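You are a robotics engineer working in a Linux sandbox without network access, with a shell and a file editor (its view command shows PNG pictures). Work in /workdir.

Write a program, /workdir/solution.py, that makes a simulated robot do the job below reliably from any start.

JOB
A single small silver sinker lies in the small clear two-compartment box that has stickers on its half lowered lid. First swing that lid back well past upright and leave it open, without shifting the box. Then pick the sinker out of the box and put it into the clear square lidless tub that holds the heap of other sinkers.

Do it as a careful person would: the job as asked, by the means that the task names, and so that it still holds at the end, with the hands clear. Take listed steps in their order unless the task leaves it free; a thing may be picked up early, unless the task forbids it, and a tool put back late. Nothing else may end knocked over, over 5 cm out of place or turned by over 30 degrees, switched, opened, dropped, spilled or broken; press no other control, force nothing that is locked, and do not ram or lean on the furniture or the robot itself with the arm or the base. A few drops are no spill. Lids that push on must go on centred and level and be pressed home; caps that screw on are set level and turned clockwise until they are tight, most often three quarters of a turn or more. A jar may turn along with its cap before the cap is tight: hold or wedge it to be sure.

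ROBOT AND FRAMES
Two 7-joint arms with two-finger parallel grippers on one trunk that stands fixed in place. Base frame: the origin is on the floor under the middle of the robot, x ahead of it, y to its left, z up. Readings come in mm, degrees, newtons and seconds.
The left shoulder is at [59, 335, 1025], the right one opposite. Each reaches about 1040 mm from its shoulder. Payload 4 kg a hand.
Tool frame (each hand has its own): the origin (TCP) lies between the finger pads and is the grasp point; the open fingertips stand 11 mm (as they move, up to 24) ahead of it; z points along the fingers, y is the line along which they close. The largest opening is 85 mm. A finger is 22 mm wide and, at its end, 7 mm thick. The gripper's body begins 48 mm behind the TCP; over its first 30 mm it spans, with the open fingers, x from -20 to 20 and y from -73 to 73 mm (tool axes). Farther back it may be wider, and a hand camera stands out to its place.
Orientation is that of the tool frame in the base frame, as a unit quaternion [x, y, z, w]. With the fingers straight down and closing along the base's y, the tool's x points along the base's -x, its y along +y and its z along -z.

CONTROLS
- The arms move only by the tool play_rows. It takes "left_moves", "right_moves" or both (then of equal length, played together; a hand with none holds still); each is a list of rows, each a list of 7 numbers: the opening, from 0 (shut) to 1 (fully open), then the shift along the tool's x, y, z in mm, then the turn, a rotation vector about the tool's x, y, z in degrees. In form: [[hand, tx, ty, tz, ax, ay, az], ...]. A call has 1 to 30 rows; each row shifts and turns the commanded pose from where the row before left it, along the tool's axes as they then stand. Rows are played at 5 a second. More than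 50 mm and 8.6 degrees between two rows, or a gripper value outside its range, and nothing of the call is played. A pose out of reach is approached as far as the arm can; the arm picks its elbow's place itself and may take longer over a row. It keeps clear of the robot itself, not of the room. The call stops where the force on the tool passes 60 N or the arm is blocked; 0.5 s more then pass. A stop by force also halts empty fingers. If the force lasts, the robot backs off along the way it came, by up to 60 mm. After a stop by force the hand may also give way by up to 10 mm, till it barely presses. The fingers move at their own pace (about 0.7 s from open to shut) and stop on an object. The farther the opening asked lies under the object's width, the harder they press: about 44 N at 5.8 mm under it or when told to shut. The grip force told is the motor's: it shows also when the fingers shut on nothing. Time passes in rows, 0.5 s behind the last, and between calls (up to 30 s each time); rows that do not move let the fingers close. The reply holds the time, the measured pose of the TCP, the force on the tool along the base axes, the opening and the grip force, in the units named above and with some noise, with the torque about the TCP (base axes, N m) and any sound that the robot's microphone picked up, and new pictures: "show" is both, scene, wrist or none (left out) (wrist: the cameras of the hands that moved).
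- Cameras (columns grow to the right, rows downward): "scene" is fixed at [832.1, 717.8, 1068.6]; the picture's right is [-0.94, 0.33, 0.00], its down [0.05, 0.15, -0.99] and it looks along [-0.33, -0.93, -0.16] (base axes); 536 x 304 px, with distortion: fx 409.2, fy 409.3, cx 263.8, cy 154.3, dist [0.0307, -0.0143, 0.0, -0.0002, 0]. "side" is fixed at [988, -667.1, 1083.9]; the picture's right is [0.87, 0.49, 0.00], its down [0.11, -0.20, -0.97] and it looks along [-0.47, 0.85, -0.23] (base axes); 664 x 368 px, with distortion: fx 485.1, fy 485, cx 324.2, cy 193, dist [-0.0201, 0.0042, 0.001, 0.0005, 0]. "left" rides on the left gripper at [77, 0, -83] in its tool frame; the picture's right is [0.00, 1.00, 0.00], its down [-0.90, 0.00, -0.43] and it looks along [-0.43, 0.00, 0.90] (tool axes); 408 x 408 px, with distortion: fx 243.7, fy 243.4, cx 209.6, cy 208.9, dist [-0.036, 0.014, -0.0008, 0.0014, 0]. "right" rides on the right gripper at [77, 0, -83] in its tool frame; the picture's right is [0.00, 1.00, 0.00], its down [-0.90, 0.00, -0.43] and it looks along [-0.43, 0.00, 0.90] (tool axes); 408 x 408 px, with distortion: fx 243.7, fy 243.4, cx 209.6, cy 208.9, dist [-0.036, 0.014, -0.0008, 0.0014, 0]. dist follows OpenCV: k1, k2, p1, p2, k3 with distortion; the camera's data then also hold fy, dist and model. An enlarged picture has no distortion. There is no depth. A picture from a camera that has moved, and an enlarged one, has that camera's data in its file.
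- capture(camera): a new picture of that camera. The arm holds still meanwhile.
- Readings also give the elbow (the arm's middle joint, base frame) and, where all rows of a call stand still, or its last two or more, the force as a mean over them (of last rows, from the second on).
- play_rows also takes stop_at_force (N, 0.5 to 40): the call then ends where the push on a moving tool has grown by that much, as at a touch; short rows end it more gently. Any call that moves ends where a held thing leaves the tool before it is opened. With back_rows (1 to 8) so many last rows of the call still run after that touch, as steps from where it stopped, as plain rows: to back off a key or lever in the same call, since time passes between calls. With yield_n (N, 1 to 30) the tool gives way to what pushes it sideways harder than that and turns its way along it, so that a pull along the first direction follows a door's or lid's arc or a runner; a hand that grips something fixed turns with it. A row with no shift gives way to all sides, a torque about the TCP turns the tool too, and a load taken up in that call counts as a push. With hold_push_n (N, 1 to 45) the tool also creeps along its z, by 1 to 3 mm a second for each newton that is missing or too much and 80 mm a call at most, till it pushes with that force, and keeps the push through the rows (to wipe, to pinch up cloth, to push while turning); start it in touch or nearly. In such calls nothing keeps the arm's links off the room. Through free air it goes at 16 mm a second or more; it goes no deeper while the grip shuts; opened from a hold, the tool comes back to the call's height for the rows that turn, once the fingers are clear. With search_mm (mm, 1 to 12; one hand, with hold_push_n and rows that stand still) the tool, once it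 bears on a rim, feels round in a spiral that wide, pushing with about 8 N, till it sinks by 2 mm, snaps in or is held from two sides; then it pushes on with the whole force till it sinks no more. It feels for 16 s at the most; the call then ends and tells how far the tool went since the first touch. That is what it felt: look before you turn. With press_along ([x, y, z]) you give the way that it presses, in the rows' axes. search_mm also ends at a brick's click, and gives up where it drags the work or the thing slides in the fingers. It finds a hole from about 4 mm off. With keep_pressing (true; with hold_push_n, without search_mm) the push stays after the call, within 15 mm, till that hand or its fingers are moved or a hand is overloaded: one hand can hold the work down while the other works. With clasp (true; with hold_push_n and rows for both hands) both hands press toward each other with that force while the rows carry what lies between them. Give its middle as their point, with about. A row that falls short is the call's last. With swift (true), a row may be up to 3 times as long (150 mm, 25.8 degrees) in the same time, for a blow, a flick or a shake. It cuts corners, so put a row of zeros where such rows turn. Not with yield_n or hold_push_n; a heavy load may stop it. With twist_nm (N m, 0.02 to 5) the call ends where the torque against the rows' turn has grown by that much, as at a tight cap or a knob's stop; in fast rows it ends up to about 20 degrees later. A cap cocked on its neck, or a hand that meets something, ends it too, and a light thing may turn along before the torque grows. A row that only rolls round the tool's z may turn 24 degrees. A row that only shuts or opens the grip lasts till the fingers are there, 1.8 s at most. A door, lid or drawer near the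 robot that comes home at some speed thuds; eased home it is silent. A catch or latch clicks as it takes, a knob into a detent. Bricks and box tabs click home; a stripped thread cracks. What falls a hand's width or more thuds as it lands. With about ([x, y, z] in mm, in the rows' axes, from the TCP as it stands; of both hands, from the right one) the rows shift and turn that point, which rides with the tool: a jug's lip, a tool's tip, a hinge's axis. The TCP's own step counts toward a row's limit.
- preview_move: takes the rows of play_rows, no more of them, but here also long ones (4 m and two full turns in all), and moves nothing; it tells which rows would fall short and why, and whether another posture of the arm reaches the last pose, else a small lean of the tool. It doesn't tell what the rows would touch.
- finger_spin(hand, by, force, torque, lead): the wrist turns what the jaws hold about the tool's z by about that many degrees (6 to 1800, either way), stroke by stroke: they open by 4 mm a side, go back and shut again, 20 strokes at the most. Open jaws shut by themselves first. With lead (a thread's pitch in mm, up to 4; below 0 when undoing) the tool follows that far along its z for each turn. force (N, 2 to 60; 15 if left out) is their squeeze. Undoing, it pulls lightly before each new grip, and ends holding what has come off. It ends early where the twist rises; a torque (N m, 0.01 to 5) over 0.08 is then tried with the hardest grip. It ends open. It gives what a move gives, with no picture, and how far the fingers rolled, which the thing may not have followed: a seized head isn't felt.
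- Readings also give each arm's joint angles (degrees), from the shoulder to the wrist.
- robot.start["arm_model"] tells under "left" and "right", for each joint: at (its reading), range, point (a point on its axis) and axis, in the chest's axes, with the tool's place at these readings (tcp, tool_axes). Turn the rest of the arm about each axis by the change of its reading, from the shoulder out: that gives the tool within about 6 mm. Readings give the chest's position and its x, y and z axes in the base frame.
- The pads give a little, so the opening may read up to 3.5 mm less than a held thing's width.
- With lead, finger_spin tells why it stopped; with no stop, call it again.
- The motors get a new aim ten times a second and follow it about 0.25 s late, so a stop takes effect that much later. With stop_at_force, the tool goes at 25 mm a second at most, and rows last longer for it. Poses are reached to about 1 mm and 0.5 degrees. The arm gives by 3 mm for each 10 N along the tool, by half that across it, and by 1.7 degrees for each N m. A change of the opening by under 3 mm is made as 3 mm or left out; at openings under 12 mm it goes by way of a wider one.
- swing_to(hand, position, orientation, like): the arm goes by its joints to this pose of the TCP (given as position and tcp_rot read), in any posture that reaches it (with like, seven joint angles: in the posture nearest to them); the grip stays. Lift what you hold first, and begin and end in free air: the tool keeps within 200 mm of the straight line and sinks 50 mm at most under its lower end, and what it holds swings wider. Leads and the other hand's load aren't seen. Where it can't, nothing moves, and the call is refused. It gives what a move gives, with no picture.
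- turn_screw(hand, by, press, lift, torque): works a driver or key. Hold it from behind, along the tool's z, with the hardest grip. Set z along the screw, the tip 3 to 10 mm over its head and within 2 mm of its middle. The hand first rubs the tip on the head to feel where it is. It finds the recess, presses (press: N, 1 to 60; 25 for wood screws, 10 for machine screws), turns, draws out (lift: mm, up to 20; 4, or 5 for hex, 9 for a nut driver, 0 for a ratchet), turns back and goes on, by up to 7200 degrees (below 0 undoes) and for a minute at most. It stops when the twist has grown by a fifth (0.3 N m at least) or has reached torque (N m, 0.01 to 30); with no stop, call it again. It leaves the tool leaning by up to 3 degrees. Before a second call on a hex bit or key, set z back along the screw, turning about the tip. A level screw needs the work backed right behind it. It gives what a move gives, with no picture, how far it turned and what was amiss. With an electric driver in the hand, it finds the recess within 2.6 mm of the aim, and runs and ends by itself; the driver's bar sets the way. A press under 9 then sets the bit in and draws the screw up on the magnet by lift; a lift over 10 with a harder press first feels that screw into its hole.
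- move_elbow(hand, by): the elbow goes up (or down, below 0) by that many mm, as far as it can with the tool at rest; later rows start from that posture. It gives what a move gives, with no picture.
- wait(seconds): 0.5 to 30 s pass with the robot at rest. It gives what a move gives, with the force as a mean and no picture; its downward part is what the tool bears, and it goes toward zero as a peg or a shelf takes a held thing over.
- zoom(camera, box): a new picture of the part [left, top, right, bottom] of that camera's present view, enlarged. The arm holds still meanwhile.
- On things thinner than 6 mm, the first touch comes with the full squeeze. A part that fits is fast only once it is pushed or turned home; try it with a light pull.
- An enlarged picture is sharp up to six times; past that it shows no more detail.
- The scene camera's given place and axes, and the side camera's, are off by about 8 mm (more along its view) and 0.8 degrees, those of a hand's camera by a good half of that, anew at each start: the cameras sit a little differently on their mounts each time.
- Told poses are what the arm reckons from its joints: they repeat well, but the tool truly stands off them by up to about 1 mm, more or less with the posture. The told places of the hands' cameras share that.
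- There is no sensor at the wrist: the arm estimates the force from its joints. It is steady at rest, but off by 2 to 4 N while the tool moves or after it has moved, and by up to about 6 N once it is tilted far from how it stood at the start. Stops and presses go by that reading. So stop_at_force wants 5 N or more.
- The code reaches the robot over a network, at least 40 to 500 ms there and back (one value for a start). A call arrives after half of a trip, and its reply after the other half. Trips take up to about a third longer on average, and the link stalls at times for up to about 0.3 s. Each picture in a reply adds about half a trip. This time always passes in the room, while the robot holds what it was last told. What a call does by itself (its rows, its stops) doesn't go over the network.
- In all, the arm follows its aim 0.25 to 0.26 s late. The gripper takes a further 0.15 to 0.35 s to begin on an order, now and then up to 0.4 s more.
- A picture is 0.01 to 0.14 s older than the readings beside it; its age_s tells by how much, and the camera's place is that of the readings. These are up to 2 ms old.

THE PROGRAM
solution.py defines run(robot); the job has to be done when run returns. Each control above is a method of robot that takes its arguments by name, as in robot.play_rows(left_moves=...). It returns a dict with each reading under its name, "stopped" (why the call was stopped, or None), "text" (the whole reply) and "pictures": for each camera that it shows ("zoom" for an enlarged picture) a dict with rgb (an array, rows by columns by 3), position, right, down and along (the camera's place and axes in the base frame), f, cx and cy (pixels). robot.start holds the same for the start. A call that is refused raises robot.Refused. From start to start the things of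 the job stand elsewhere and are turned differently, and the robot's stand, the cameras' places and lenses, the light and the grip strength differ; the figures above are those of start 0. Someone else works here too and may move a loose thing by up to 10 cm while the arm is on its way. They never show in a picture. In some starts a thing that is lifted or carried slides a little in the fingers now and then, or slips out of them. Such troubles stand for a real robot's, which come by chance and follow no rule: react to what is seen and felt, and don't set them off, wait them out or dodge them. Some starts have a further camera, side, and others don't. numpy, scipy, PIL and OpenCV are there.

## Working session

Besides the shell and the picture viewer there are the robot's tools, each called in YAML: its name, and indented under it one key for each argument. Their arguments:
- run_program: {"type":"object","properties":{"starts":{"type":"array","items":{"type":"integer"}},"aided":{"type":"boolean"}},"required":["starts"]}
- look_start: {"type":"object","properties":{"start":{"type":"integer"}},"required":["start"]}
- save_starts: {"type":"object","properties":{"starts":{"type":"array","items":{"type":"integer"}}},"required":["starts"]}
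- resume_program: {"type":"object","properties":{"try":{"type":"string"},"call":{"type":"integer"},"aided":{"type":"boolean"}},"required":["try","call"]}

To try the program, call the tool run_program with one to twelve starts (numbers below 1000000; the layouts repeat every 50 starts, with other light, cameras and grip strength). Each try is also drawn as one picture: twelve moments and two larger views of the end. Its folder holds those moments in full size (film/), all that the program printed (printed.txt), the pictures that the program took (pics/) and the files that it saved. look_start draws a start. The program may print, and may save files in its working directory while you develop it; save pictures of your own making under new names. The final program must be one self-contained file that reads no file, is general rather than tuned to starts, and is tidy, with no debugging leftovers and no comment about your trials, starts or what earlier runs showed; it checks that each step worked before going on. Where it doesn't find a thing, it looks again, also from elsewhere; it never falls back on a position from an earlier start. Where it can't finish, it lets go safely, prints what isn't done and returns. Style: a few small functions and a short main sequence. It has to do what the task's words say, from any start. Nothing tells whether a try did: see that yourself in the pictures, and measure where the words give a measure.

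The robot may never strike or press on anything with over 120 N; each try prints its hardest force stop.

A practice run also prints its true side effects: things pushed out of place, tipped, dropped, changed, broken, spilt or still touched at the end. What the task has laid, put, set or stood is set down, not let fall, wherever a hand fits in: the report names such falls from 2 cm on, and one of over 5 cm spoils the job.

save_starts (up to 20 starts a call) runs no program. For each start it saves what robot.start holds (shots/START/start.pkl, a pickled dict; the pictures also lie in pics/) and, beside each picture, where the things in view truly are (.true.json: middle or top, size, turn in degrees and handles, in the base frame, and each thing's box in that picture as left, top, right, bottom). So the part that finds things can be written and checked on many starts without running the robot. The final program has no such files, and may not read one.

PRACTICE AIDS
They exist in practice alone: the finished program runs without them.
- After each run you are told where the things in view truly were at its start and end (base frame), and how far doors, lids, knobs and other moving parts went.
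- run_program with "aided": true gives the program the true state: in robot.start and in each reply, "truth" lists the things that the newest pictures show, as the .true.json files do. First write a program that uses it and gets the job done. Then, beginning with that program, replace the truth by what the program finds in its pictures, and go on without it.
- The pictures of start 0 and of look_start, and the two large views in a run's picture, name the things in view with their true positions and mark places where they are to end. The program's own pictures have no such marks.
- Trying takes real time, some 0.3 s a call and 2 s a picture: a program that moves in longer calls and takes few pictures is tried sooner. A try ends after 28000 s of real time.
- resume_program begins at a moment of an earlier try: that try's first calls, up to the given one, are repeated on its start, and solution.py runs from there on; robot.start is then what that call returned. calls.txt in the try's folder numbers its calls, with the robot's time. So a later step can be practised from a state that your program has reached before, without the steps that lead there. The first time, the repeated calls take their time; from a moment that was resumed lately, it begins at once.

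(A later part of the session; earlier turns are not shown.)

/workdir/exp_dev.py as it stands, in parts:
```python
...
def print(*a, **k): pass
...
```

run_program:
  starts: [35,36,37,38,39,40,41,42,43,44,45,46]

```text
start 35: the program ran to its end; ended at 149 s after 68 calls; force stops 0; side effects: none; picture: runs/038_start35/film.png
truly, at the start (base frame, mm): labelled sorting box lid middle [817.0, 70.0, 826.0], turned to 44.9 degrees (shut 0.0, open 182.0); spare sinker middle [800.0, 37.0, 767.0], turned -90.0 degrees; sinker tub middle [702.0, -105.0, 778.0], turned -89.0 degrees; sinker middle [668.0, -132.0, 767.0], turned -106.0 degrees; sinker middle [660.0, -112.0, 767.0], turned 63.0 degrees; sinker middle [680.0, -136.0, 767.0], turned 72.0 degrees; sinker middle [660.0, -96.0, 767.0], turned 144.0 degrees; sinker middle [671.0, -108.0, 767.0], turned 85.0 degrees; sinker middle [681.0, -118.0, 767.0], turned -93.0 degrees; sinker middle [661.0, -84.0, 767.0], turned -164.0 degrees; sinker middle [691.0, -128.0, 767.0], turned 79.0 degrees; sinker middle [672.0, -94.0, 767.0], turned -61.0 degrees; sinker middle [700.0, -136.0, 767.0], turned -107.0 degrees; sinker middle [692.0, -114.0, 767.0], turned 2.0 degrees; sinker middle [678.0, -83.0, 767.0], turned -22.0 degrees; sinker middle [686.0, -93.0, 767.0], turned 32.0 degrees
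truly, at the end (base frame, mm): labelled sorting box lid middle [890.0, 71.0, 803.0], turned to 156.7 degrees (shut 0.0, open 182.0); spare sinker middle [705.0, -107.0, 767.0], turned -63.0 degrees; sinker tub middle [702.0, -105.0, 778.0], turned -89.0 degrees; sinker middle [656.0, -124.0, 767.0], turned -7.0 degrees; sinker middle [668.0, -132.0, 767.0], turned -106.0 degrees; sinker middle [680.0, -136.0, 767.0], turned 72.0 degrees; sinker middle [660.0, -112.0, 767.0], turned 63.0 degrees; sinker middle [652.0, -103.0, 767.0], turned -60.0 degrees; sinker middle [681.0, -118.0, 767.0], turned -93.0 degrees; sinker middle [671.0, -108.0, 767.0], turned 85.0 degrees; sinker middle [691.0, -128.0, 767.0], turned 79.0 degrees; sinker middle [700.0, -136.0, 767.0], turned -107.0 degrees; sinker middle [660.0, -96.0, 767.0], turned 144.0 degrees; sinker middle [692.0, -114.0, 767.0], turned 2.0 degrees; sinker middle [672.0, -94.0, 767.0], turned -61.0 degrees; sinker middle [661.0, -84.0, 767.0], turned -164.0 degrees
truly, parts that move: labelled sorting box lid turns from 0 (shut) to 182 (open) degrees: 44.9 at the start, 44.9 to 156.7 on the way, 156.7 at the end
Done: the lid is open and the sinker is in the tub.

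start 36: the program ran to its end; ended at 170 s after 69 calls; force stops 0; side effects: none; picture: runs/038_start36/film.png
truly, at the start (base frame, mm): labelled sorting box lid middle [817.0, 70.0, 826.0], turned to 44.9 degrees (shut 0.0, open 182.0); sinker tub middle [785.0, -226.0, 778.0], turned 140.0 degrees; sinker middle [756.0, -236.0, 767.0], turned -8.0 degrees; sinker middle [757.0, -227.0, 767.0], turned -27.0 degrees; sinker middle [762.0, -218.0, 767.0], turned -55.0 degrees; sinker middle [761.0, -249.0, 767.0], turned -70.0 degrees; sinker middle [763.0, -205.0, 767.0], turned 122.0 degrees; sinker middle [763.0, -264.0, 767.0], turned -150.0 degrees; sinker middle [770.0, -273.0, 767.0], turned 179.0 degrees; sinker middle [774.0, -243.0, 767.0], turned -23.0 degrees; sinker middle [775.0, -203.0, 767.0], turned -52.0 degrees; sinker middle [776.0, -233.0, 767.0], turned 125.0 degrees; sinker middle [776.0, -253.0, 767.0], turned 152.0 degrees; sinker middle [776.0, -190.0, 767.0], turned -59.0 degrees; sinker middle [785.0, -213.0, 767.0], turned -129.0 degrees; sinker middle [789.0, -241.0, 767.0], turned 41.0 degrees
truly, at the end (base frame, mm): labelled sorting box lid middle [890.0, 71.0, 803.0], turned to 157.6 degrees (shut 0.0, open 182.0); spare sinker middle [785.0, -233.0, 767.0], turned 167.0 degrees; sinker tub middle [785.0, -226.0, 778.0], turned 140.0 degrees; sinker middle [752.0, -257.0, 767.0], turned 128.0 degrees; sinker middle [763.0, -264.0, 767.0], turned -150.0 degrees; sinker middle [756.0, -236.0, 767.0], turned -8.0 degrees; sinker middle [761.0, -249.0, 767.0], turned -70.0 degrees; sinker middle [770.0, -273.0, 767.0], turned 179.0 degrees; sinker middle [757.0, -227.0, 767.0], turned -27.0 degrees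; sinker middle [762.0, -218.0, 767.0], turned -55.0 degrees; sinker middle [774.0, -244.0, 767.0], turned -23.0 degrees; sinker middle [776.0, -253.0, 767.0], turned 152.0 degrees; sinker middle [774.0, -235.0, 767.0], turned 127.0 degrees; sinker middle [763.0, -205.0, 767.0], turned 122.0 degrees; sinker middle [788.0, -273.0, 767.0], turned 12.0 degrees; sinker middle [788.0, -261.0, 767.0], turned 36.0 degrees
truly, parts that move: labelled sorting box lid turns from 0 (shut) to 182 (open) degrees: 44.9 at the start, 44.9 to 157.6 on the way, 157.6 at the end
Done: the lid is open and the sinker is in the tub.

start 37: the program ran to its end; ended at 145 s after 68 calls; force stops 0; side effects: none; picture: runs/038_start37/film.png
truly, at the start (base frame, mm): labelled sorting box lid middle [717.0, 120.0, 826.0], turned to 44.9 degrees (shut 0.0, open 182.0); spare sinker middle [700.0, 87.0, 767.0], turned -90.0 degrees; sinker tub middle [700.0, -98.0, 778.0], turned 103.0 degrees; sinker middle [655.0, -103.0, 767.0], turned 92.0 degrees; sinker middle [660.0, -127.0, 767.0], turned 142.0 degrees; sinker middle [660.0, -115.0, 767.0], turned 173.0 degrees; sinker middle [667.0, -103.0, 767.0], turned -106.0 degrees; sinker middle [675.0, -138.0, 767.0], turned -24.0 degrees; sinker middle [671.0, -89.0, 767.0], turned -44.0 degrees; sinker middle [677.0, -115.0, 767.0], turned 115.0 degrees; sinker middle [682.0, -129.0, 767.0], turned -1.0 degrees; sinker middle [681.0, -106.0, 767.0], turned -59.0 degrees; sinker middle [677.0, -83.0, 767.0], turned -64.0 degrees; sinker middle [688.0, -146.0, 767.0], turned -9.0 degrees; sinker middle [689.0, -99.0, 767.0], turned 89.0 degrees; sinker middle [686.0, -78.0, 767.0], turned -91.0 degrees
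truly, at the end (base frame, mm): labelled sorting box lid middle [790.0, 121.0, 804.0], turned to 156.2 degrees (shut 0.0, open 182.0); spare sinker middle [695.0, -99.0, 767.0], turned -117.0 degrees; sinker tub middle [700.0, -98.0, 778.0], turned 103.0 degrees; sinker middle [660.0, -127.0, 767.0], turned 142.0 degrees; sinker middle [675.0, -138.0, 767.0], turned -24.0 degrees; sinker middle [688.0, -146.0, 767.0], turned -9.0 degrees; sinker middle [660.0, -115.0, 767.0], turned 173.0 degrees; sinker middle [682.0, -129.0, 767.0], turned -1.0 degrees; sinker middle [655.0, -103.0, 767.0], turned 92.0 degrees; sinker middle [677.0, -115.0, 767.0], turned 115.0 degrees; sinker middle [696.0, -133.0, 767.0], turned 64.0 degrees; sinker middle [667.0, -103.0, 767.0], turned -106.0 degrees; sinker middle [707.0, -142.0, 767.0], turned -20.0 degrees; sinker middle [680.0, -106.0, 767.0], turned -59.0 degrees; labelled sorting box middle [700.0, 120.0, 775.0], turned -90.0 degrees; sinker middle [710.0, -131.0, 767.0], turned -68.0 degrees
truly, parts that move: labelled sorting box lid turns from 0 (shut) to 182 (open) degrees: 44.9 at the start, 44.9 to 156.2 on the way, 156.2 at the end
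Done: the lid is open and the sinker is in the tub.

start 38: the program ran to its end; ended at 145 s after 68 calls; force stops 0; side effects: none; picture: runs/038_start38/film.png
truly, at the start (base frame, mm): labelled sorting box lid middle [767.0, 20.0, 826.0], turned to 44.9 degrees (shut 0.0, open 182.0); sinker tub middle [732.0, -261.0, 778.0], turned 147.0 degrees; sinker middle [707.0, -243.0, 767.0], turned 129.0 degrees; sinker middle [705.0, -266.0, 767.0], turned -20.0 degrees; sinker middle [708.0, -256.0, 767.0], turned -47.0 degrees; sinker middle [705.0, -275.0, 767.0], turned 0.0 degrees; sinker middle [703.0, -296.0, 767.0], turned 136.0 degrees; sinker middle [719.0, -226.0, 767.0], turned -52.0 degrees; sinker middle [719.0, -240.0, 767.0], turned -44.0 degrees; sinker middle [711.0, -287.0, 767.0], turned -63.0 degrees
truly, at the end (base frame, mm): labelled sorting box lid middle [840.0, 20.0, 803.0], turned to 157.4 degrees (shut 0.0, open 182.0); spare sinker middle [730.0, -267.0, 767.0], turned 130.0 degrees; sinker tub middle [732.0, -261.0, 778.0], turned 147.0 degrees; sinker middle [703.0, -296.0, 767.0], turned 136.0 degrees; sinker middle [705.0, -275.0, 767.0], turned 0.0 degrees; sinker middle [705.0, -266.0, 767.0], turned -20.0 degrees; sinker middle [711.0, -287.0, 767.0], turned -63.0 degrees; sinker middle [715.0, -301.0, 767.0], turned -143.0 degrees; sinker middle [708.0, -256.0, 767.0], turned -47.0 degrees; sinker middle [723.0, -309.0, 767.0], turned -174.0 degrees; sinker middle [707.0, -243.0, 767.0], turned 129.0 degrees; sinker middle [723.0, -280.0, 767.0], turned -16.0 degrees; sinker middle [723.0, -271.0, 767.0], turned 134.0 degrees; sinker middle [727.0, -289.0, 767.0], turned 159.0 degrees; sinker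 middle [719.0, -240.0, 767.0], turned -44.0 degrees; sinker middle [719.0, -226.0, 767.0], turned -52.0 degrees
truly, parts that move: labelled sorting box lid turns from 0 (shut) to 182 (open) degrees: 44.9 at the start, 44.9 to 157.4 on the way, 157.4 at the end
Done: the lid is open and the sinker is in the tub.

start 39: the program ran to its end; ended at 143 s after 68 calls; force stops 0; side effects: none; picture: runs/038_start39/film.png
truly, at the start (base frame, mm): labelled sorting box lid middle [817.0, 120.0, 826.0], turned to 44.9 degrees (shut 0.0, open 182.0); sinker tub middle [755.0, -110.0, 778.0], turned -139.0 degrees; sinker middle [713.0, -102.0, 767.0], turned -156.0 degrees; sinker middle [718.0, -113.0, 767.0], turned 22.0 degrees; sinker middle [711.0, -88.0, 767.0], turned -56.0 degrees; sinker middle [731.0, -129.0, 767.0], turned -156.0 degrees; sinker middle [731.0, -117.0, 767.0], turned 30.0 degrees; sinker middle [722.0, -83.0, 767.0], turned 13.0 degrees; sinker middle [732.0, -102.0, 767.0], turned -142.0 degrees; sinker middle [732.0, -89.0, 767.0], turned 36.0 degrees; sinker middle [744.0, -132.0, 767.0], turned 27.0 degrees; sinker middle [742.0, -108.0, 767.0], turned -47.0 degrees; sinker middle [734.0, -72.0, 767.0], turned 95.0 degrees; sinker middle [752.0, -138.0, 767.0], turned 54.0 degrees; sinker middle [744.0, -80.0, 767.0], turned -110.0 degrees; sinker middle [753.0, -105.0, 767.0], turned 132.0 degrees
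truly, at the end (base frame, mm): labelled sorting box lid middle [890.0, 121.0, 802.0], turned to 158.0 degrees (shut 0.0, open 182.0); spare sinker middle [755.0, -117.0, 767.0], turned 37.0 degrees; sinker tub middle [755.0, -110.0, 778.0], turned -139.0 degrees; sinker middle [731.0, -129.0, 767.0], turned -156.0 degrees; sinker middle [718.0, -113.0, 767.0], turned 22.0 degrees; sinker middle [713.0, -102.0, 767.0], turned -156.0 degrees; sinker middle [731.0, -117.0, 767.0], turned 30.0 degrees; sinker middle [744.0, -132.0, 767.0], turned 27.0 degrees; sinker middle [752.0, -138.0, 767.0], turned 54.0 degrees; sinker middle [711.0, -88.0, 767.0], turned -56.0 degrees; sinker middle [732.0, -102.0, 767.0], turned -142.0 degrees; sinker middle [761.0, -140.0, 767.0], turned 74.0 degrees
truly, parts that move: labelled sorting box lid turns from 0 (shut) to 182 (open) degrees: 44.9 at the start, 44.9 to 158 on the way, 158 at the end; pliers handle turns from 0 (shut) to 28 (open) degrees: 0 at the start, 0 to 0 on the way, 0 at the end
Done: the lid is open and the sinker is in the tub.

start 40: the program ran to its end; ended at 148 s after 68 calls; force stops 0; side effects: none; picture: runs/038_start40/film.png
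truly, at the start (base frame, mm): labelled sorting box lid middle [767.0, 120.0, 826.0], turned to 44.9 degrees (shut 0.0, open 182.0); spare sinker middle [750.0, 87.0, 767.0], turned -90.0 degrees; sinker tub middle [652.0, -236.0, 778.0], turned 139.0 degrees; sinker middle [619.0, -267.0, 767.0], turned 128.0 degrees; sinker middle [623.0, -246.0, 767.0], turned -8.0 degrees; sinker middle [624.0, -237.0, 767.0], turned -28.0 degrees; sinker middle [629.0, -228.0, 767.0], turned -55.0 degrees; sinker middle [628.0, -259.0, 767.0], turned -71.0 degrees; sinker middle [630.0, -215.0, 767.0], turned 121.0 degrees; sinker middle [629.0, -274.0, 767.0], turned -151.0 degrees; sinker middle [641.0, -253.0, 767.0], turned -24.0 degrees; sinker middle [642.0, -213.0, 767.0], turned -52.0 degrees; sinker middle [643.0, -243.0, 767.0], turned 124.0 degrees; sinker middle [636.0, -283.0, 767.0], turned 178.0 degrees; sinker middle [643.0, -263.0, 767.0], turned 151.0 degrees; sinker middle [644.0, -200.0, 767.0], turned -60.0 degrees
truly, at the end (base frame, mm): labelled sorting box lid middle [840.0, 120.0, 802.0], turned to 158.0 degrees (shut 0.0, open 182.0); spare sinker middle [650.0, -241.0, 767.0], turned -48.0 degrees; sinker tub middle [652.0, -236.0, 778.0], turned 139.0 degrees; sinker middle [619.0, -267.0, 767.0], turned 128.0 degrees; sinker middle [629.0, -274.0, 767.0], turned -151.0 degrees; sinker middle [636.0, -283.0, 767.0], turned 178.0 degrees; sinker middle [628.0, -259.0, 767.0], turned -71.0 degrees; sinker middle [623.0, -246.0, 767.0], turned -8.0 degrees; sinker middle [624.0, -237.0, 767.0], turned -28.0 degrees; sinker middle [643.0, -263.0, 767.0], turned 151.0 degrees; sinker middle [641.0, -253.0, 767.0], turned -24.0 degrees; sinker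 middle [629.0, -228.0, 767.0], turned -55.0 degrees; sinker middle [655.0, -283.0, 767.0], turned 12.0 degrees; sinker middle [642.0, -244.0, 767.0], turned 124.0 degrees; sinker middle [655.0, -272.0, 767.0], turned 35.0 degrees; sinker middle [630.0, -215.0, 767.0], turned 121.0 degrees
truly, parts that move: labelled sorting box lid turns from 0 (shut) to 182 (open) degrees: 44.9 at the start, 44.9 to 158 on the way, 158 at the end; pliers handle turns from 0 (shut) to 28 (open) degrees: 0 at the start, 0 to 0 on the way, 0 at the end; swivel box lid turns from 0 (shut) to 182 (open) degrees: -0 at the start, -0 to -0 on the way, -0 at the end
Done: the lid is open and the sinker is in the tub.

start 41: the program ran to its end; ended at 178 s after 68 calls; force stops 0; side effects: none; picture: runs/038_start41/film.png
truly, at the start (base frame, mm): labelled sorting box lid middle [767.0, 20.0, 826.0], turned to 44.9 degrees (shut 0.0, open 182.0); spare sinker middle [750.0, -13.0, 767.0], turned -90.0 degrees; sinker tub middle [752.0, -375.0, 778.0], turned 142.0 degrees; sinker middle [729.0, -354.0, 767.0], turned 124.0 degrees; sinker middle [742.0, -339.0, 767.0], turned -57.0 degrees; sinker middle [729.0, -368.0, 767.0], turned -53.0 degrees; sinker middle [724.0, -377.0, 767.0], turned -25.0 degrees; sinker middle [741.0, -352.0, 767.0], turned -50.0 degrees; sinker middle [723.0, -386.0, 767.0], turned -6.0 degrees; sinker middle [753.0, -332.0, 767.0], turned 125.0 degrees; sinker middle [720.0, -407.0, 767.0], turned 130.0 degrees; sinker middle [756.0, -351.0, 767.0], turned 138.0 degrees; sinker middle [751.0, -362.0, 767.0], turned -127.0 degrees; sinker middle [766.0, -328.0, 767.0], turned -136.0 degrees; sinker middle [729.0, -399.0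, 767.0], turned -68.0 degrees; sinker middle [744.0, -382.0, 767.0], turned 127.0 degrees
truly, at the end (base frame, mm): labelled sorting box lid middle [840.0, 19.0, 803.0], turned to 156.9 degrees (shut 0.0, open 182.0); spare sinker middle [749.0, -380.0, 767.0], turned 119.0 degrees; sinker tub middle [752.0, -375.0, 778.0], turned 142.0 degrees; sinker middle [724.0, -377.0, 767.0], turned -25.0 degrees; sinker middle [723.0, -386.0, 767.0], turned -6.0 degrees; sinker middle [729.0, -354.0, 767.0], turned 124.0 degrees; sinker middle [720.0, -407.0, 767.0], turned 130.0 degrees; sinker middle [729.0, -368.0, 767.0], turned -53.0 degrees; sinker middle [729.0, -399.0, 767.0], turned -68.0 degrees; sinker middle [741.0, -352.0, 767.0], turned -50.0 degrees; sinker middle [742.0, -339.0, 767.0], turned -57.0 degrees; sinker middle [731.0, -414.0, 767.0], turned -148.0 degrees; sinker middle [742.0, -384.0, 767.0], turned 129.0 degrees; sinker middle [742.0, -393.0, 767.0], turned -21.0 degrees; sinker middle [738.0, -422.0, 767.0], turned -179.0 degrees; sinker middle [753.0, -332.0, 767.0], turned 125.0 degrees
truly, parts that move: labelled sorting box lid turns from 0 (shut) to 182 (open) degrees: 44.9 at the start, 44.9 to 156.9 on the way, 156.9 at the end; pliers handle turns from 0 (shut) to 28 (open) degrees: 0 at the start, 0 to 0 on the way, 0 at the end
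Done: the lid is open and the sinker is in the tub.

start 42: the program ran to its end; ended at 165 s after 68 calls; force stops 0; side effects: none; picture: runs/038_start42/film.png
truly, at the start (base frame, mm): labelled sorting box lid middle [817.0, 120.0, 826.0], turned to 44.9 degrees (shut 0.0, open 182.0); spare sinker middle [800.0, 87.0, 767.0], turned -90.0 degrees; sinker tub middle [734.0, -62.0, 778.0], turned -36.0 degrees; sinker middle [693.0, -82.0, 767.0], turned -110.0 degrees; sinker middle [703.0, -102.0, 767.0], turned -7.0 degrees; sinker middle [702.0, -91.0, 767.0], turned -162.0 degrees; sinker middle [691.0, -64.0, 767.0], turned -111.0 degrees; sinker middle [715.0, -100.0, 767.0], turned 116.0 degrees; sinker middle [707.0, -80.0, 767.0], turned -7.0 degrees; sinker middle [701.0, -68.0, 767.0], turned 32.0 degrees; sinker middle [722.0, -110.0, 767.0], turned 46.0 degrees; sinker middle [718.0, -89.0, 767.0], turned 139.0 degrees; sinker middle [700.0, -51.0, 767.0], turned 146.0 degrees; sinker middle [715.0, -68.0, 767.0], turned 86.0 degrees; sinker middle [735.0, -105.0, 767.0], turned -53.0 degrees; sinker middle [705.0, -44.0, 767.0], turned 153.0 degrees
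truly, at the end (base frame, mm): labelled sorting box lid middle [890.0, 119.0, 803.0], turned to 157.3 degrees (shut 0.0, open 182.0); spare sinker middle [739.0, -63.0, 767.0], turned -51.0 degrees; sinker tub middle [734.0, -62.0, 778.0], turned -36.0 degrees; sinker middle [703.0, -102.0, 767.0], turned -7.0 degrees; sinker middle [702.0, -91.0, 767.0], turned -162.0 degrees; sinker middle [693.0, -82.0, 767.0], turned -110.0 degrees; sinker middle [722.0, -110.0, 767.0], turned 46.0 degrees; sinker middle [715.0, -100.0, 767.0], turned 116.0 degrees; sinker middle [707.0, -80.0, 767.0], turned -7.0 degrees; sinker middle [691.0, -64.0, 767.0], turned -111.0 degrees; sinker middle [718.0, -89.0, 767.0], turned 139.0 degrees; sinker middle [735.0, -105.0, 767.0], turned -53.0 degrees
truly, parts that move: labelled sorting box lid turns from 0 (shut) to 182 (open) degrees: 44.9 at the start, 44.8 to 157.3 on the way, 157.3 at the end
Done: the lid is open and the sinker is in the tub.

start 43: the program ran to its end; ended at 137 s after 68 calls; force stops 0; side effects: none; picture: runs/038_start43/film.png
truly, at the start (base frame, mm): labelled sorting box lid middle [767.0, 120.0, 826.0], turned to 44.9 degrees (shut 0.0, open 182.0); spare sinker middle [750.0, 87.0, 767.0], turned -90.0 degrees; sinker tub middle [697.0, -239.0, 778.0], turned 180.0 degrees; labelled sorting box middle [749.0, 120.0, 775.0], turned -90.0 degrees; sinker middle [667.0, -217.0, 767.0], turned -19.0 degrees; sinker middle [671.0, -205.0, 767.0], turned 163.0 degrees; sinker middle [666.0, -237.0, 767.0], turned 162.0 degrees; sinker middle [679.0, -193.0, 767.0], turned -98.0 degrees; sinker middle [674.0, -228.0, 767.0], turned -12.0 degrees; sinker middle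 [674.0, -248.0, 767.0], turned -15.0 degrees; sinker middle [685.0, -218.0, 767.0], turned 176.0 degrees; sinker middle [690.0, -197.0, 767.0], turned -28.0 degrees; sinker middle [677.0, -258.0, 767.0], turned 13.0 degrees; sinker middle [688.0, -229.0, 767.0], turned -89.0 degrees; sinker middle [694.0, -208.0, 767.0], turned -6.0 degrees; sinker middle [681.0, -266.0, 767.0], turned 33.0 degrees
truly, at the end (base frame, mm): labelled sorting box lid middle [839.0, 120.0, 803.0], turned to 157.3 degrees (shut 0.0, open 182.0); spare sinker middle [698.0, -246.0, 767.0], turned 132.0 degrees; sinker tub middle [697.0, -239.0, 778.0], turned 180.0 degrees; sinker middle [666.0, -237.0, 767.0], turned 162.0 degrees; sinker middle [677.0, -258.0, 767.0], turned 13.0 degrees; sinker middle [674.0, -248.0, 767.0], turned -15.0 degrees; sinker middle [681.0, -266.0, 767.0], turned 33.0 degrees; sinker middle [691.0, -284.0, 767.0], turned 169.0 degrees; sinker middle [667.0, -217.0, 767.0], turned -19.0 degrees; sinker middle [674.0, -228.0, 767.0], turned -12.0 degrees; sinker middle [694.0, -272.0, 767.0], turned -30.0 degrees; sinker middle [694.0, -253.0, 767.0], turned 168.0 degrees; sinker middle [671.0, -205.0, 767.0], turned 163.0 degrees; sinker middle [704.0, -283.0, 767.0], turned -110.0 degrees; sinker middle [700.0, -260.0, 767.0], turned 17.0 degrees; sinker middle [688.0, -229.0, 767.0], turned -89.0 degrees
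truly, parts that move: labelled sorting box lid turns from 0 (shut) to 182 (open) degrees: 44.9 at the start, 44.9 to 157.3 on the way, 157.3 at the end; pliers handle turns from 0 (shut) to 28 (open) degrees: 0 at the start, 0 to 0 on the way, 0 at the end
Done: the lid is open and the sinker is in the tub.

start 44: the program ran to its end; ended at 140 s after 68 calls; force stops 0; side effects: none; picture: runs/038_start44/film.png
truly, at the start (base frame, mm): labelled sorting box lid middle [767.0, 120.0, 826.0], turned to 44.9 degrees (shut 0.0, open 182.0); spare sinker middle [750.0, 87.0, 767.0], turned -90.0 degrees; sinker tub middle [766.0, -224.0, 778.0], turned -87.0 degrees; sinker middle [721.0, -245.0, 767.0], turned -5.0 degrees; sinker middle [723.0, -217.0, 767.0], turned 147.0 degrees; sinker middle [733.0, -252.0, 767.0], turned -104.0 degrees; sinker middle [735.0, -229.0, 767.0], turned 87.0 degrees; sinker middle [736.0, -214.0, 767.0], turned -58.0 degrees; sinker middle [745.0, -238.0, 767.0], turned -90.0 degrees; sinker middle [745.0, -255.0, 767.0], turned 74.0 degrees; sinker middle [750.0, -213.0, 767.0], turned 34.0 degrees; sinker middle [753.0, -191.0, 767.0], turned 95.0 degrees; sinker middle [757.0, -233.0, 767.0], turned 4.0 degrees; sinker middle [756.0, -247.0, 767.0], turned 82.0 degrees; sinker middle [761.0, -222.0, 767.0], turned -177.0 degrees; sinker middle [764.0, -203.0, 767.0], turned -145.0 degrees
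truly, at the end (base frame, mm): labelled sorting box lid middle [839.0, 120.0, 803.0], turned to 157.1 degrees (shut 0.0, open 182.0); spare sinker middle [770.0, -229.0, 767.0], turned -137.0 degrees; sinker tub middle [766.0, -224.0, 778.0], turned -87.0 degrees; sinker middle [721.0, -245.0, 767.0], turned -5.0 degrees; sinker middle [716.0, -225.0, 767.0], turned -58.0 degrees; sinker middle [725.0, -233.0, 767.0], turned 65.0 degrees; sinker middle [733.0, -252.0, 767.0], turned -104.0 degrees; sinker middle [723.0, -217.0, 767.0], turned 147.0 degrees; sinker middle [735.0, -229.0, 767.0], turned 87.0 degrees; sinker middle [724.0, -205.0, 767.0], turned -162.0 degrees; sinker middle [745.0, -255.0, 767.0], turned 74.0 degrees; sinker middle [736.0, -214.0, 767.0], turned -58.0 degrees; sinker middle [745.0, -238.0, 767.0], turned -90.0 degrees; sinker middle [756.0, -247.0, 767.0], turned 82.0 degrees; sinker middle [741.0, -203.0, 767.0], turned -20.0 degrees; sinker middle [737.0, -192.0, 767.0], turned -163.0 degrees
truly, parts that move: labelled sorting box lid turns from 0 (shut) to 182 (open) degrees: 44.9 at the start, 44.9 to 157.1 on the way, 157.1 at the end; pliers handle turns from 0 (shut) to 28 (open) degrees: 0 at the start, 0 to 0 on the way, 0 at the end; swivel box lid turns from 0 (shut) to 182 (open) degrees: -0 at the start, -0 to -0 on the way, -0 at the end; scale tare button slides from 0 (shut) to 2 (open) mm: -0 at the start, -0 to -0 on the way, -0 at the end
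Done: the lid is open and the sinker is in the tub.

start 45: the program ran to its end; ended at 162 s after 69 calls; force stops 0; side effects: none; picture: runs/038_start45/film.png
truly, at the start (base frame, mm): labelled sorting box lid middle [817.0, 20.0, 826.0], turned to 44.9 degrees (shut 0.0, open 182.0); sinker tub middle [706.0, -175.0, 778.0], turned 91.0 degrees; sinker middle [661.0, -171.0, 767.0], turned 80.0 degrees; sinker middle [661.0, -195.0, 767.0], turned 130.0 degrees; sinker middle [663.0, -183.0, 767.0], turned 161.0 degrees; sinker middle [673.0, -173.0, 767.0], turned -119.0 degrees; sinker middle [673.0, -209.0, 767.0], turned -36.0 degrees; sinker middle [679.0, -160.0, 767.0], turned -56.0 degrees; sinker middle [680.0, -187.0, 767.0], turned 103.0 degrees; sinker middle [682.0, -201.0, 767.0], turned -13.0 degrees; sinker middle [686.0, -178.0, 767.0], turned -72.0 degrees; sinker middle [687.0, -155.0, 767.0], turned -76.0 degrees; sinker middle [684.0, -220.0, 767.0], turned -21.0 degrees; sinker middle [695.0, -173.0, 767.0], turned 77.0 degrees; sinker middle [697.0, -152.0, 767.0], turned -103.0 degrees; sinker middle [697.0, -188.0, 767.0], turned -7.0 degrees
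truly, at the end (base frame, mm): labelled sorting box lid middle [890.0, 19.0, 803.0], turned to 156.7 degrees (shut 0.0, open 182.0); spare sinker middle [699.0, -183.0, 767.0], turned -51.0 degrees; sinker tub middle [706.0, -175.0, 778.0], turned 91.0 degrees; sinker middle [661.0, -195.0, 767.0], turned 130.0 degrees; sinker middle [673.0, -209.0, 767.0], turned -36.0 degrees; sinker middle [684.0, -220.0, 767.0], turned -21.0 degrees; sinker middle [663.0, -183.0, 767.0], turned 161.0 degrees; sinker middle [682.0, -201.0, 767.0], turned -13.0 degrees; sinker middle [661.0, -171.0, 767.0], turned 80.0 degrees; sinker middle [680.0, -187.0, 767.0], turned 103.0 degrees; sinker middle [695.0, -209.0, 767.0], turned 52.0 degrees; sinker middle [673.0, -173.0, 767.0], turned -119.0 degrees; sinker middle [703.0, -219.0, 767.0], turned -32.0 degrees; sinker middle [685.0, -179.0, 767.0], turned -72.0 degrees; sinker middle [696.0, -194.0, 767.0], turned -10.0 degrees; sinker middle [709.0, -210.0, 767.0], turned -80.0 degrees
truly, parts that move: labelled sorting box lid turns from 0 (shut) to 182 (open) degrees: 44.9 at the start, 44.8 to 156.7 on the way, 156.7 at the end; pliers handle turns from 0 (shut) to 28 (open) degrees: 0 at the start, 0 to 0 on the way, 0 at the end
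Done: the lid is open and the sinker is in the tub.

start 46: the program ran to its end; ended at 135 s after 68 calls; force stops 0; side effects: none; picture: runs/038_start46/film.png
truly, at the start (base frame, mm): labelled sorting box lid middle [717.0, 70.0, 826.0], turned to 44.9 degrees (shut 0.0, open 182.0); sinker tub middle [675.0, -282.0, 778.0], turned -32.0 degrees; sinker middle [639.0, -256.0, 767.0], turned -155.0 degrees; sinker middle [632.0, -287.0, 767.0], turned -108.0 degrees; sinker middle [650.0, -239.0, 767.0], turned -144.0 degrees; sinker middle [640.0, -273.0, 767.0], turned 150.0 degrees; sinker middle [645.0, -265.0, 767.0], turned 157.0 degrees; sinker middle [653.0, -254.0, 767.0], turned -71.0 degrees; sinker middle [635.0, -305.0, 767.0], turned -107.0 degrees; sinker middle [643.0, -290.0, 767.0], turned 35.0 degrees; labelled sorting box middle [699.0, 70.0, 775.0], turned -90.0 degrees; sinker middle [665.0, -236.0, 767.0], turned -159.0 degrees; sinker middle [656.0, -271.0, 767.0], turned -90.0 degrees; sinker middle [667.0, -247.0, 767.0], turned -136.0 degrees; sinker middle [649.0, -301.0, 767.0], turned -3.0 degrees; sinker middle [657.0, -289.0, 767.0], turned 89.0 degrees
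truly, at the end (base frame, mm): labelled sorting box lid middle [790.0, 69.0, 804.0], turned to 155.9 degrees (shut 0.0, open 182.0); spare sinker middle [681.0, -280.0, 767.0], turned 119.0 degrees; sinker tub middle [675.0, -282.0, 778.0], turned -32.0 degrees; sinker middle [635.0, -305.0, 767.0], turned -107.0 degrees; sinker middle [632.0, -287.0, 767.0], turned -108.0 degrees; sinker middle [645.0, -313.0, 767.0], turned -158.0 degrees; sinker middle [646.0, -323.0, 767.0], turned -3.0 degrees; sinker middle [643.0, -290.0, 767.0], turned 35.0 degrees; sinker middle [640.0, -273.0, 767.0], turned 150.0 degrees; sinker middle [649.0, -301.0, 767.0], turned -3.0 degrees; sinker middle [639.0, -256.0, 767.0], turned -155.0 degrees; sinker middle [645.0, -265.0, 767.0], turned 157.0 degrees; sinker middle [658.0, -321.0, 767.0], turned 120.0 degrees; sinker middle [657.0, -289.0, 767.0], turned 89.0 degrees; sinker middle [661.0, -310.0, 767.0], turned 142.0 degrees; sinker middle [666.0, -331.0, 767.0], turned 50.0 degrees
truly, parts that move: labelled sorting box lid turns from 0 (shut) to 182 (open) degrees: 44.9 at the start, 44.9 to 155.9 on the way, 155.9 at the end; pliers handle turns from 0 (shut) to 28 (open) degrees: 0 at the start, 0 to 0 on the way, 0 at the end
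Done: the lid is open and the sinker is in the tub.
```

```bash
cd /workdir && cat part1.py part2.py | cmp - solution.py && cmp solution.py runs/038_start35/solution.py && echo "solution.py is the file that ran on 35-46"; ls runs | tail -4
```

```text
solution.py is the file that ran on 35-46
038_start43
038_start44
038_start45
038_start46
```

run_program:
  starts: [47,48,49]

```text
start 47: the program ran to its end; ended at 143 s after 70 calls; force stops 0; side effects: none; picture: runs/039_start47/film.png
truly, at the start (base frame, mm): labelled sorting box lid middle [817.0, 120.0, 826.0], turned to 44.9 degrees (shut 0.0, open 182.0); sinker tub middle [788.0, -132.0, 778.0], turned -35.0 degrees; sinker middle [745.0, -135.0, 767.0], turned -111.0 degrees; sinker middle [747.0, -153.0, 767.0], turned -110.0 degrees; sinker middle [754.0, -122.0, 767.0], turned 147.0 degrees; sinker middle [754.0, -104.0, 767.0], turned -158.0 degrees; sinker middle [756.0, -139.0, 767.0], turned 32.0 degrees; sinker middle [756.0, -161.0, 767.0], turned -161.0 degrees; sinker middle [757.0, -172.0, 767.0], turned -6.0 degrees; sinker middle [761.0, -150.0, 767.0], turned -6.0 degrees; sinker middle [765.0, -88.0, 767.0], turned -147.0 degrees; sinker middle [767.0, -103.0, 767.0], turned -74.0 degrees
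truly, at the end (base frame, mm): labelled sorting box lid middle [889.0, 120.0, 803.0], turned to 156.9 degrees (shut 0.0, open 182.0); spare sinker middle [797.0, -134.0, 767.0], turned -134.0 degrees; sinker tub middle [788.0, -132.0, 778.0], turned -35.0 degrees; sinker middle [757.0, -172.0, 767.0], turned -6.0 degrees; sinker middle [747.0, -153.0, 767.0], turned -110.0 degrees; sinker middle [756.0, -161.0, 767.0], turned -161.0 degrees; sinker middle [745.0, -135.0, 767.0], turned -111.0 degrees; sinker middle [769.0, -170.0, 767.0], turned 117.0 degrees; sinker middle [776.0, -180.0, 767.0], turned 47.0 degrees; sinker middle [761.0, -150.0, 767.0], turned -6.0 degrees; sinker middle [756.0, -139.0, 767.0], turned 32.0 degrees; sinker middle [773.0, -159.0, 767.0], turned 139.0 degrees
truly, parts that move: labelled sorting box lid turns from 0 (shut) to 182 (open) degrees: 44.9 at the start, 44.9 to 156.9 on the way, 156.9 at the end; pliers handle turns from 0 (shut) to 28 (open) degrees: 0 at the start, 0 to 0 on the way, 0 at the end
Done: the lid is open and the sinker is in the tub.

start 48: the program ran to its end; ended at 136 s after 68 calls; force stops 0; side effects: none; picture: runs/039_start48/film.png
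truly, at the start (base frame, mm): labelled sorting box lid middle [817.0, 70.0, 826.0], turned to 44.9 degrees (shut 0.0, open 182.0); spare sinker middle [800.0, 37.0, 767.0], turned -90.0 degrees; sinker tub middle [779.0, -78.0, 778.0], turned 0.0 degrees; labelled sorting box middle [799.0, 70.0, 775.0], turned -90.0 degrees
truly, at the end (base frame, mm): labelled sorting box lid middle [891.0, 71.0, 804.0], turned to 155.9 degrees (shut 0.0, open 182.0); spare sinker middle [782.0, -74.0, 767.0], turned -45.0 degrees; sinker tub middle [779.0, -78.0, 778.0], turned 0.0 degrees
truly, parts that move: labelled sorting box lid turns from 0 (shut) to 182 (open) degrees: 44.9 at the start, 44.9 to 155.9 on the way, 155.9 at the end
Done: the lid is open and the sinker is in the tub.

start 49: the program ran to its end; ended at 136 s after 69 calls; force stops 0; side effects: none; picture: runs/039_start49/film.png
truly, at the start (base frame, mm): labelled sorting box lid middle [817.0, 70.0, 826.0], turned to 44.9 degrees (shut 0.0, open 182.0); spare sinker middle [800.0, 37.0, 767.0], turned -90.0 degrees; sinker tub middle [789.0, -235.0, 778.0], turned 1.0 degrees; sinker middle [745.0, -213.0, 767.0], turned -111.0 degrees; sinker middle [745.0, -232.0, 767.0], turned -122.0 degrees; sinker middle [763.0, -211.0, 767.0], turned -103.0 degrees; sinker middle [767.0, -236.0, 767.0], turned -57.0 degrees; sinker middle [767.0, -260.0, 767.0], turned 69.0 degrees; sinker middle [768.0, -276.0, 767.0], turned -73.0 degrees; sinker middle [776.0, -226.0, 767.0], turned -97.0 degrees; sinker middle [777.0, -251.0, 767.0], turned 122.0 degrees; sinker middle [778.0, -265.0, 767.0], turned 30.0 degrees; sinker middle [781.0, -192.0, 767.0], turned 71.0 degrees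; sinker middle [780.0, -277.0, 767.0], turned -125.0 degrees; sinker middle [787.0, -240.0, 767.0], turned -88.0 degrees; sinker middle [798.0, -245.0, 767.0], turned 93.0 degrees
truly, at the end (base frame, mm): labelled sorting box lid middle [889.0, 70.0, 803.0], turned to 157.3 degrees (shut 0.0, open 182.0); spare sinker middle [791.0, -233.0, 767.0], turned 151.0 degrees; sinker tub middle [789.0, -235.0, 778.0], turned 1.0 degrees; sinker middle [745.0, -232.0, 767.0], turned -122.0 degrees; sinker middle [756.0, -263.0, 767.0], turned -74.0 degrees; sinker middle [755.0, -247.0, 767.0], turned -177.0 degrees; sinker middle [745.0, -213.0, 767.0], turned -111.0 degrees; sinker middle [754.0, -238.0, 767.0], turned -170.0 degrees; sinker middle [768.0, -276.0, 767.0], turned -73.0 degrees; sinker middle [755.0, -224.0, 767.0], turned -38.0 degrees; sinker middle [767.0, -260.0, 767.0], turned 69.0 degrees; sinker middle [767.0, -236.0, 767.0], turned -57.0 degrees; sinker middle [755.0, -202.0, 767.0], turned -126.0 degrees; sinker middle [780.0, -277.0, 767.0], turned -125.0 degrees; sinker middle [778.0, -265.0, 767.0], turned 30.0 degrees; sinker middle [763.0, -211.0, 767.0], turned -103.0 degrees
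truly, parts that move: labelled sorting box lid turns from 0 (shut) to 182 (open) degrees: 44.9 at the start, 44.9 to 157.3 on the way, 157.3 at the end; pliers handle turns from 0 (shut) to 28 (open) degrees: 0 at the start, 0 to 0 on the way, 0 at the end; swivel box lid turns from 0 (shut) to 182 (open) degrees: -0 at the start, -0 to -0 on the way, -0 at the end; scale tare button slides from 0 (shut) to 2 (open) mm: -0 at the start, -0 to -0 on the way, -0 at the end
Done: the lid is open and the sinker is in the tub.
```

View /workdir/runs/038_start41/film.png

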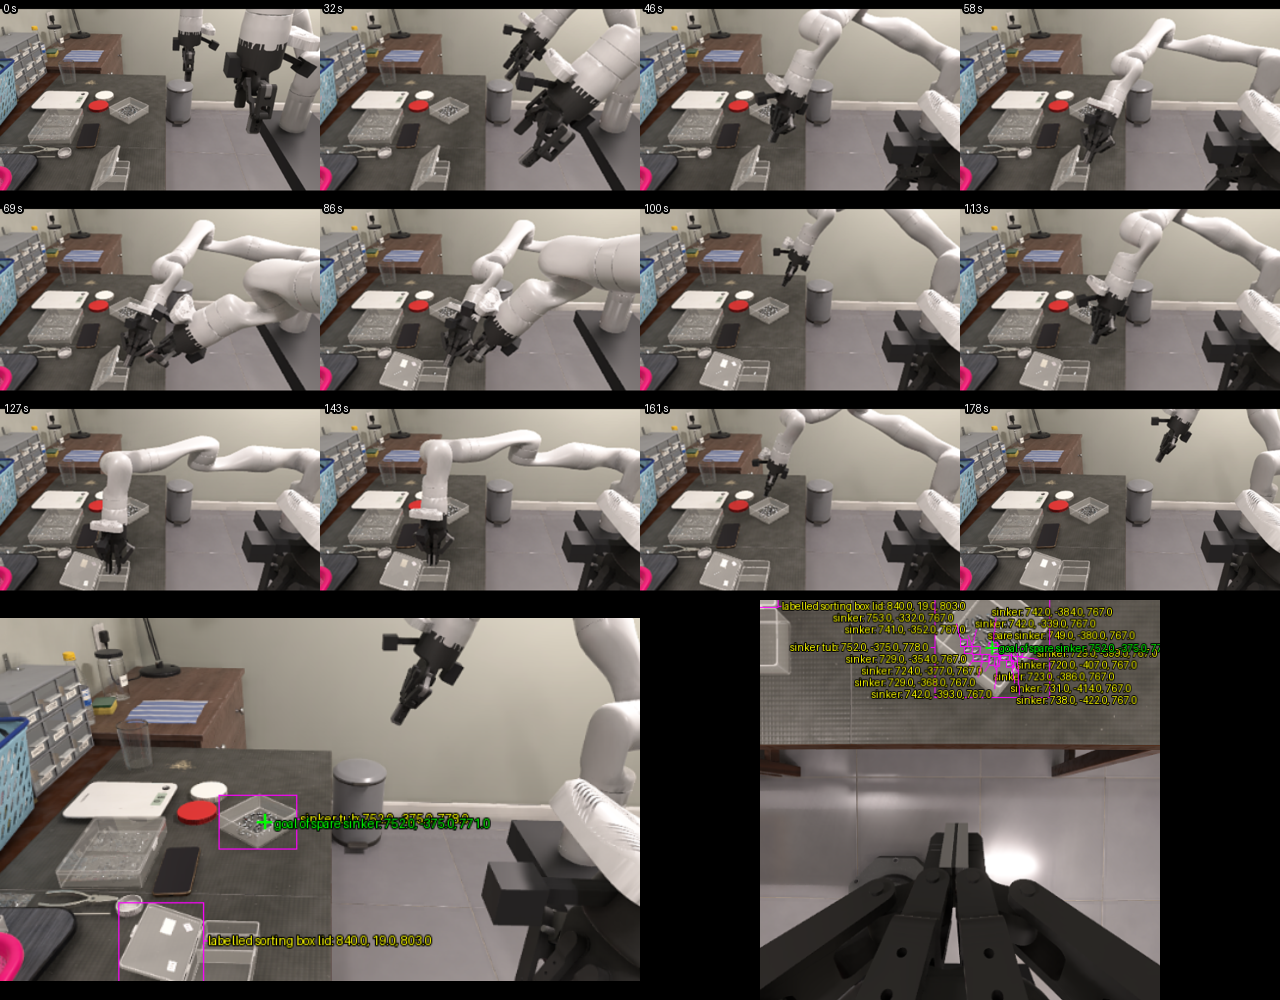

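```bash
cd /workdir && for r in 039_start47 039_start48 039_start49 038_start36 038_start45; do echo "== $r"; awk '{c=$4; s=(c=="play_rows")?"p":(c=="wait")?"w":(c=="capture")?"C":(c=="zoom")?"Z":"S"; printf "%s", s} END{print ""}' runs/$r/calls.txt; done; echo; for r in runs/038_* runs/039_*; do echo -n "$(basename $r):$(grep -c -E 'capture|zoom' $r/calls.txt)/$(grep -c wait $r/calls.txt) "; done; echo; paste <(tail -n +28 runs/039_start47/calls.txt) <(tail -n +28 runs/039_start48/calls.txt)
```

```text
== 039_start47
SwCSwCpppwCpwCpwCpppppppppwCppppwCpwCpwZwZppwZpwZppppppwCpwpwCppppwCpp
== 039_start48
SwCSwCpppwCpwCpwCpppppppppwCppppwCpwCpwZwZppwZpwZppppppwCpwCppppwCpp
== 039_start49
SwCSwCpppwCpwCpwCpppppppppwCppppwCpwCpwZwZppwZpwZppppppwCpwCppppwCppp
== 038_start36
SwCSwCpppwCpwCpwCpppppppppwCppppwCpwCpwZwZppwZpwZppppppwCpwCppppwCppp
== 038_start45
SwCSwCpppwCpwCpwCpppppppppwCppppwCpwCpwZwZppwZpwZppppppwCpwCppppwCppp

038_start35:15/15 038_start36:15/15 038_start37:15/15 038_start38:15/15 038_start39:15/15 038_start40:15/15 038_start41:15/15 038_start42:15/15 038_start43:15/15 038_start44:15/15 038_start45:15/15 038_start46:15/15 039_start47:15/16 039_start48:15/15 039_start49:15/15 
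28 73.8 s capture	28 74.7 s capture
29 75.9 s play_rows	29 77.0 s play_rows
30 79.7 s play_rows	30 81.2 s play_rows
31 80.5 s play_rows	31 82.0 s play_rows
32 82.9 s play_rows	32 84.6 s play_rows
33 84.0 s wait	33 85.7 s wait
34 84.0 s capture	34 85.9 s capture
35 87.0 s play_rows	35 88.4 s play_rows
36 88.1 s wait	36 89.5 s wait
37 88.2 s capture	37 89.6 s capture
38 90.6 s play_rows	38 92.9 s play_rows
39 91.7 s wait	39 94.0 s wait
40 91.8 s zoom	40 94.2 s zoom
41 94.2 s wait	41 96.7 s wait
42 94.3 s zoom	42 96.8 s zoom
43 95.8 s play_rows	43 98.4 s play_rows
44 99.4 s play_rows	44 101.1 s play_rows
45 100.5 s wait	45 102.2 s wait
46 100.5 s zoom	46 102.4 s zoom
47 103.8 s play_rows	47 105.2 s play_rows
48 104.9 s wait	48 106.3 s wait
49 105.0 s zoom	49 106.4 s zoom
50 106.0 s play_rows	50 107.5 s play_rows
51 107.4 s play_rows	51 109.0 s play_rows
52 109.7 s play_rows	52 111.0 s play_rows
53 115.5 s play_rows	53 112.4 s play_rows
54 117.1 s play_rows	54 114.2 s play_rows
55 121.1 s play_rows	55 116.6 s play_rows
56 122.2 s wait	56 117.7 s wait
57 122.3 s capture	57 117.8 s capture
58 124.0 s play_rows	58 120.2 s play_rows
59 125.5 s wait	59 121.3 s wait
60 127.1 s play_rows	60 121.5 s capture
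61 128.2 s wait	61 122.9 s play_rows
62 128.3 s capture	62 125.2 s play_rows
63 129.8 s play_rows	63 126.6 s play_rows
64 132.1 s play_rows	64 128.7 s play_rows
65 133.5 s play_rows	65 129.8 s wait
66 136.2 s play_rows	66 129.9 s capture
67 137.3 s wait	67 135.0 s play_rows
68 137.4 s capture	68 135.9 s play_rows
69 142.0 s play_rows	
70 142.8 s play_rows	
```

View /workdir/runs/039_start47/film.png

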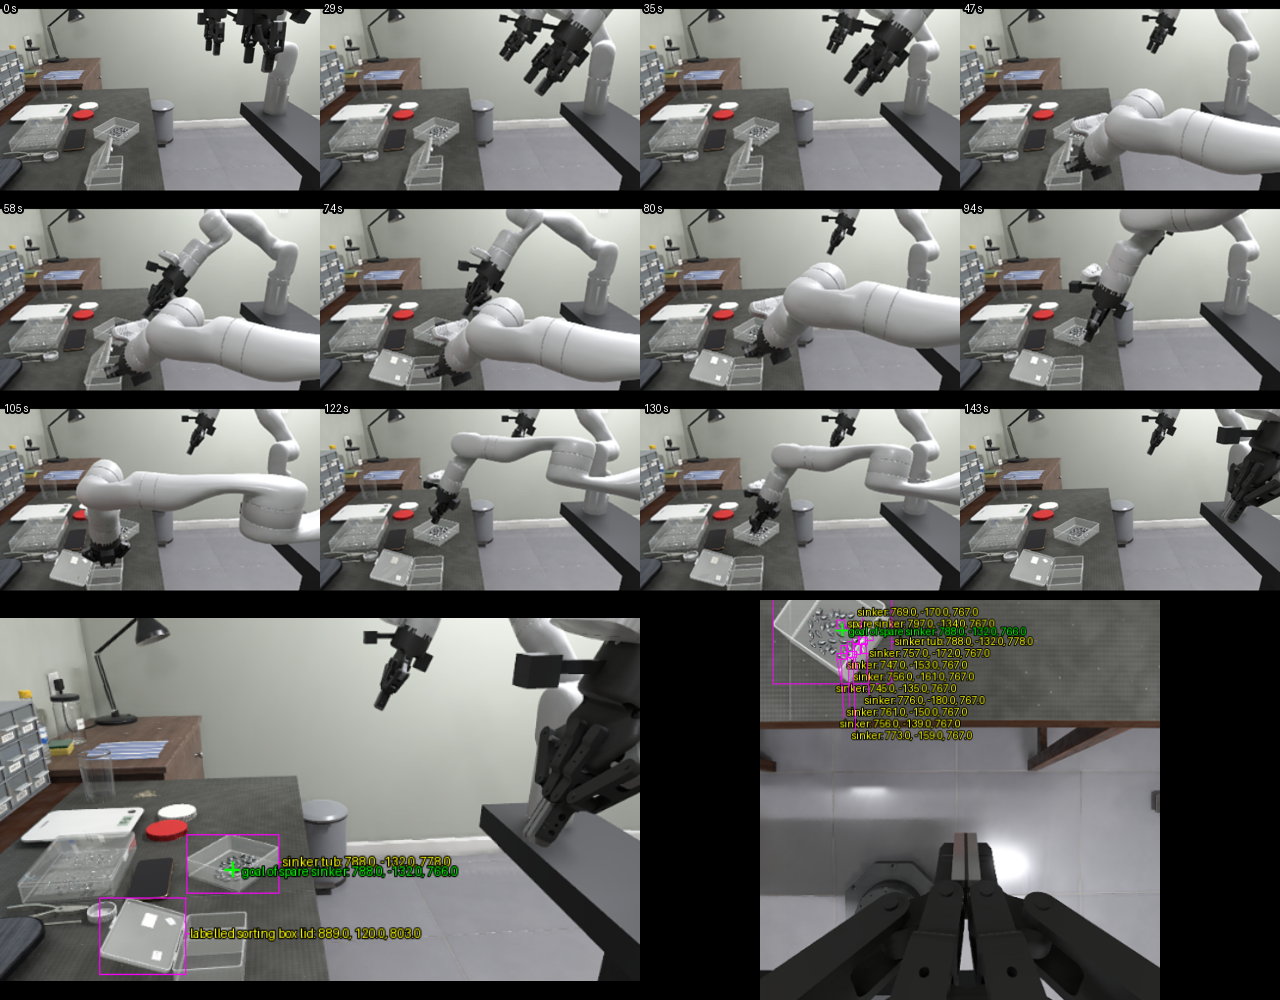

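```bash
cd /workdir && cp solution.py final_solution.py && cat > solution.py <<'E'
def run(robot):
    print(robot.start["text"][:900])
    r = robot.wait(seconds=1.0)
    print(r["left_position"], r["left_finger_gap"], r["left_contact_force"])
E
```

```text
(no output)
```

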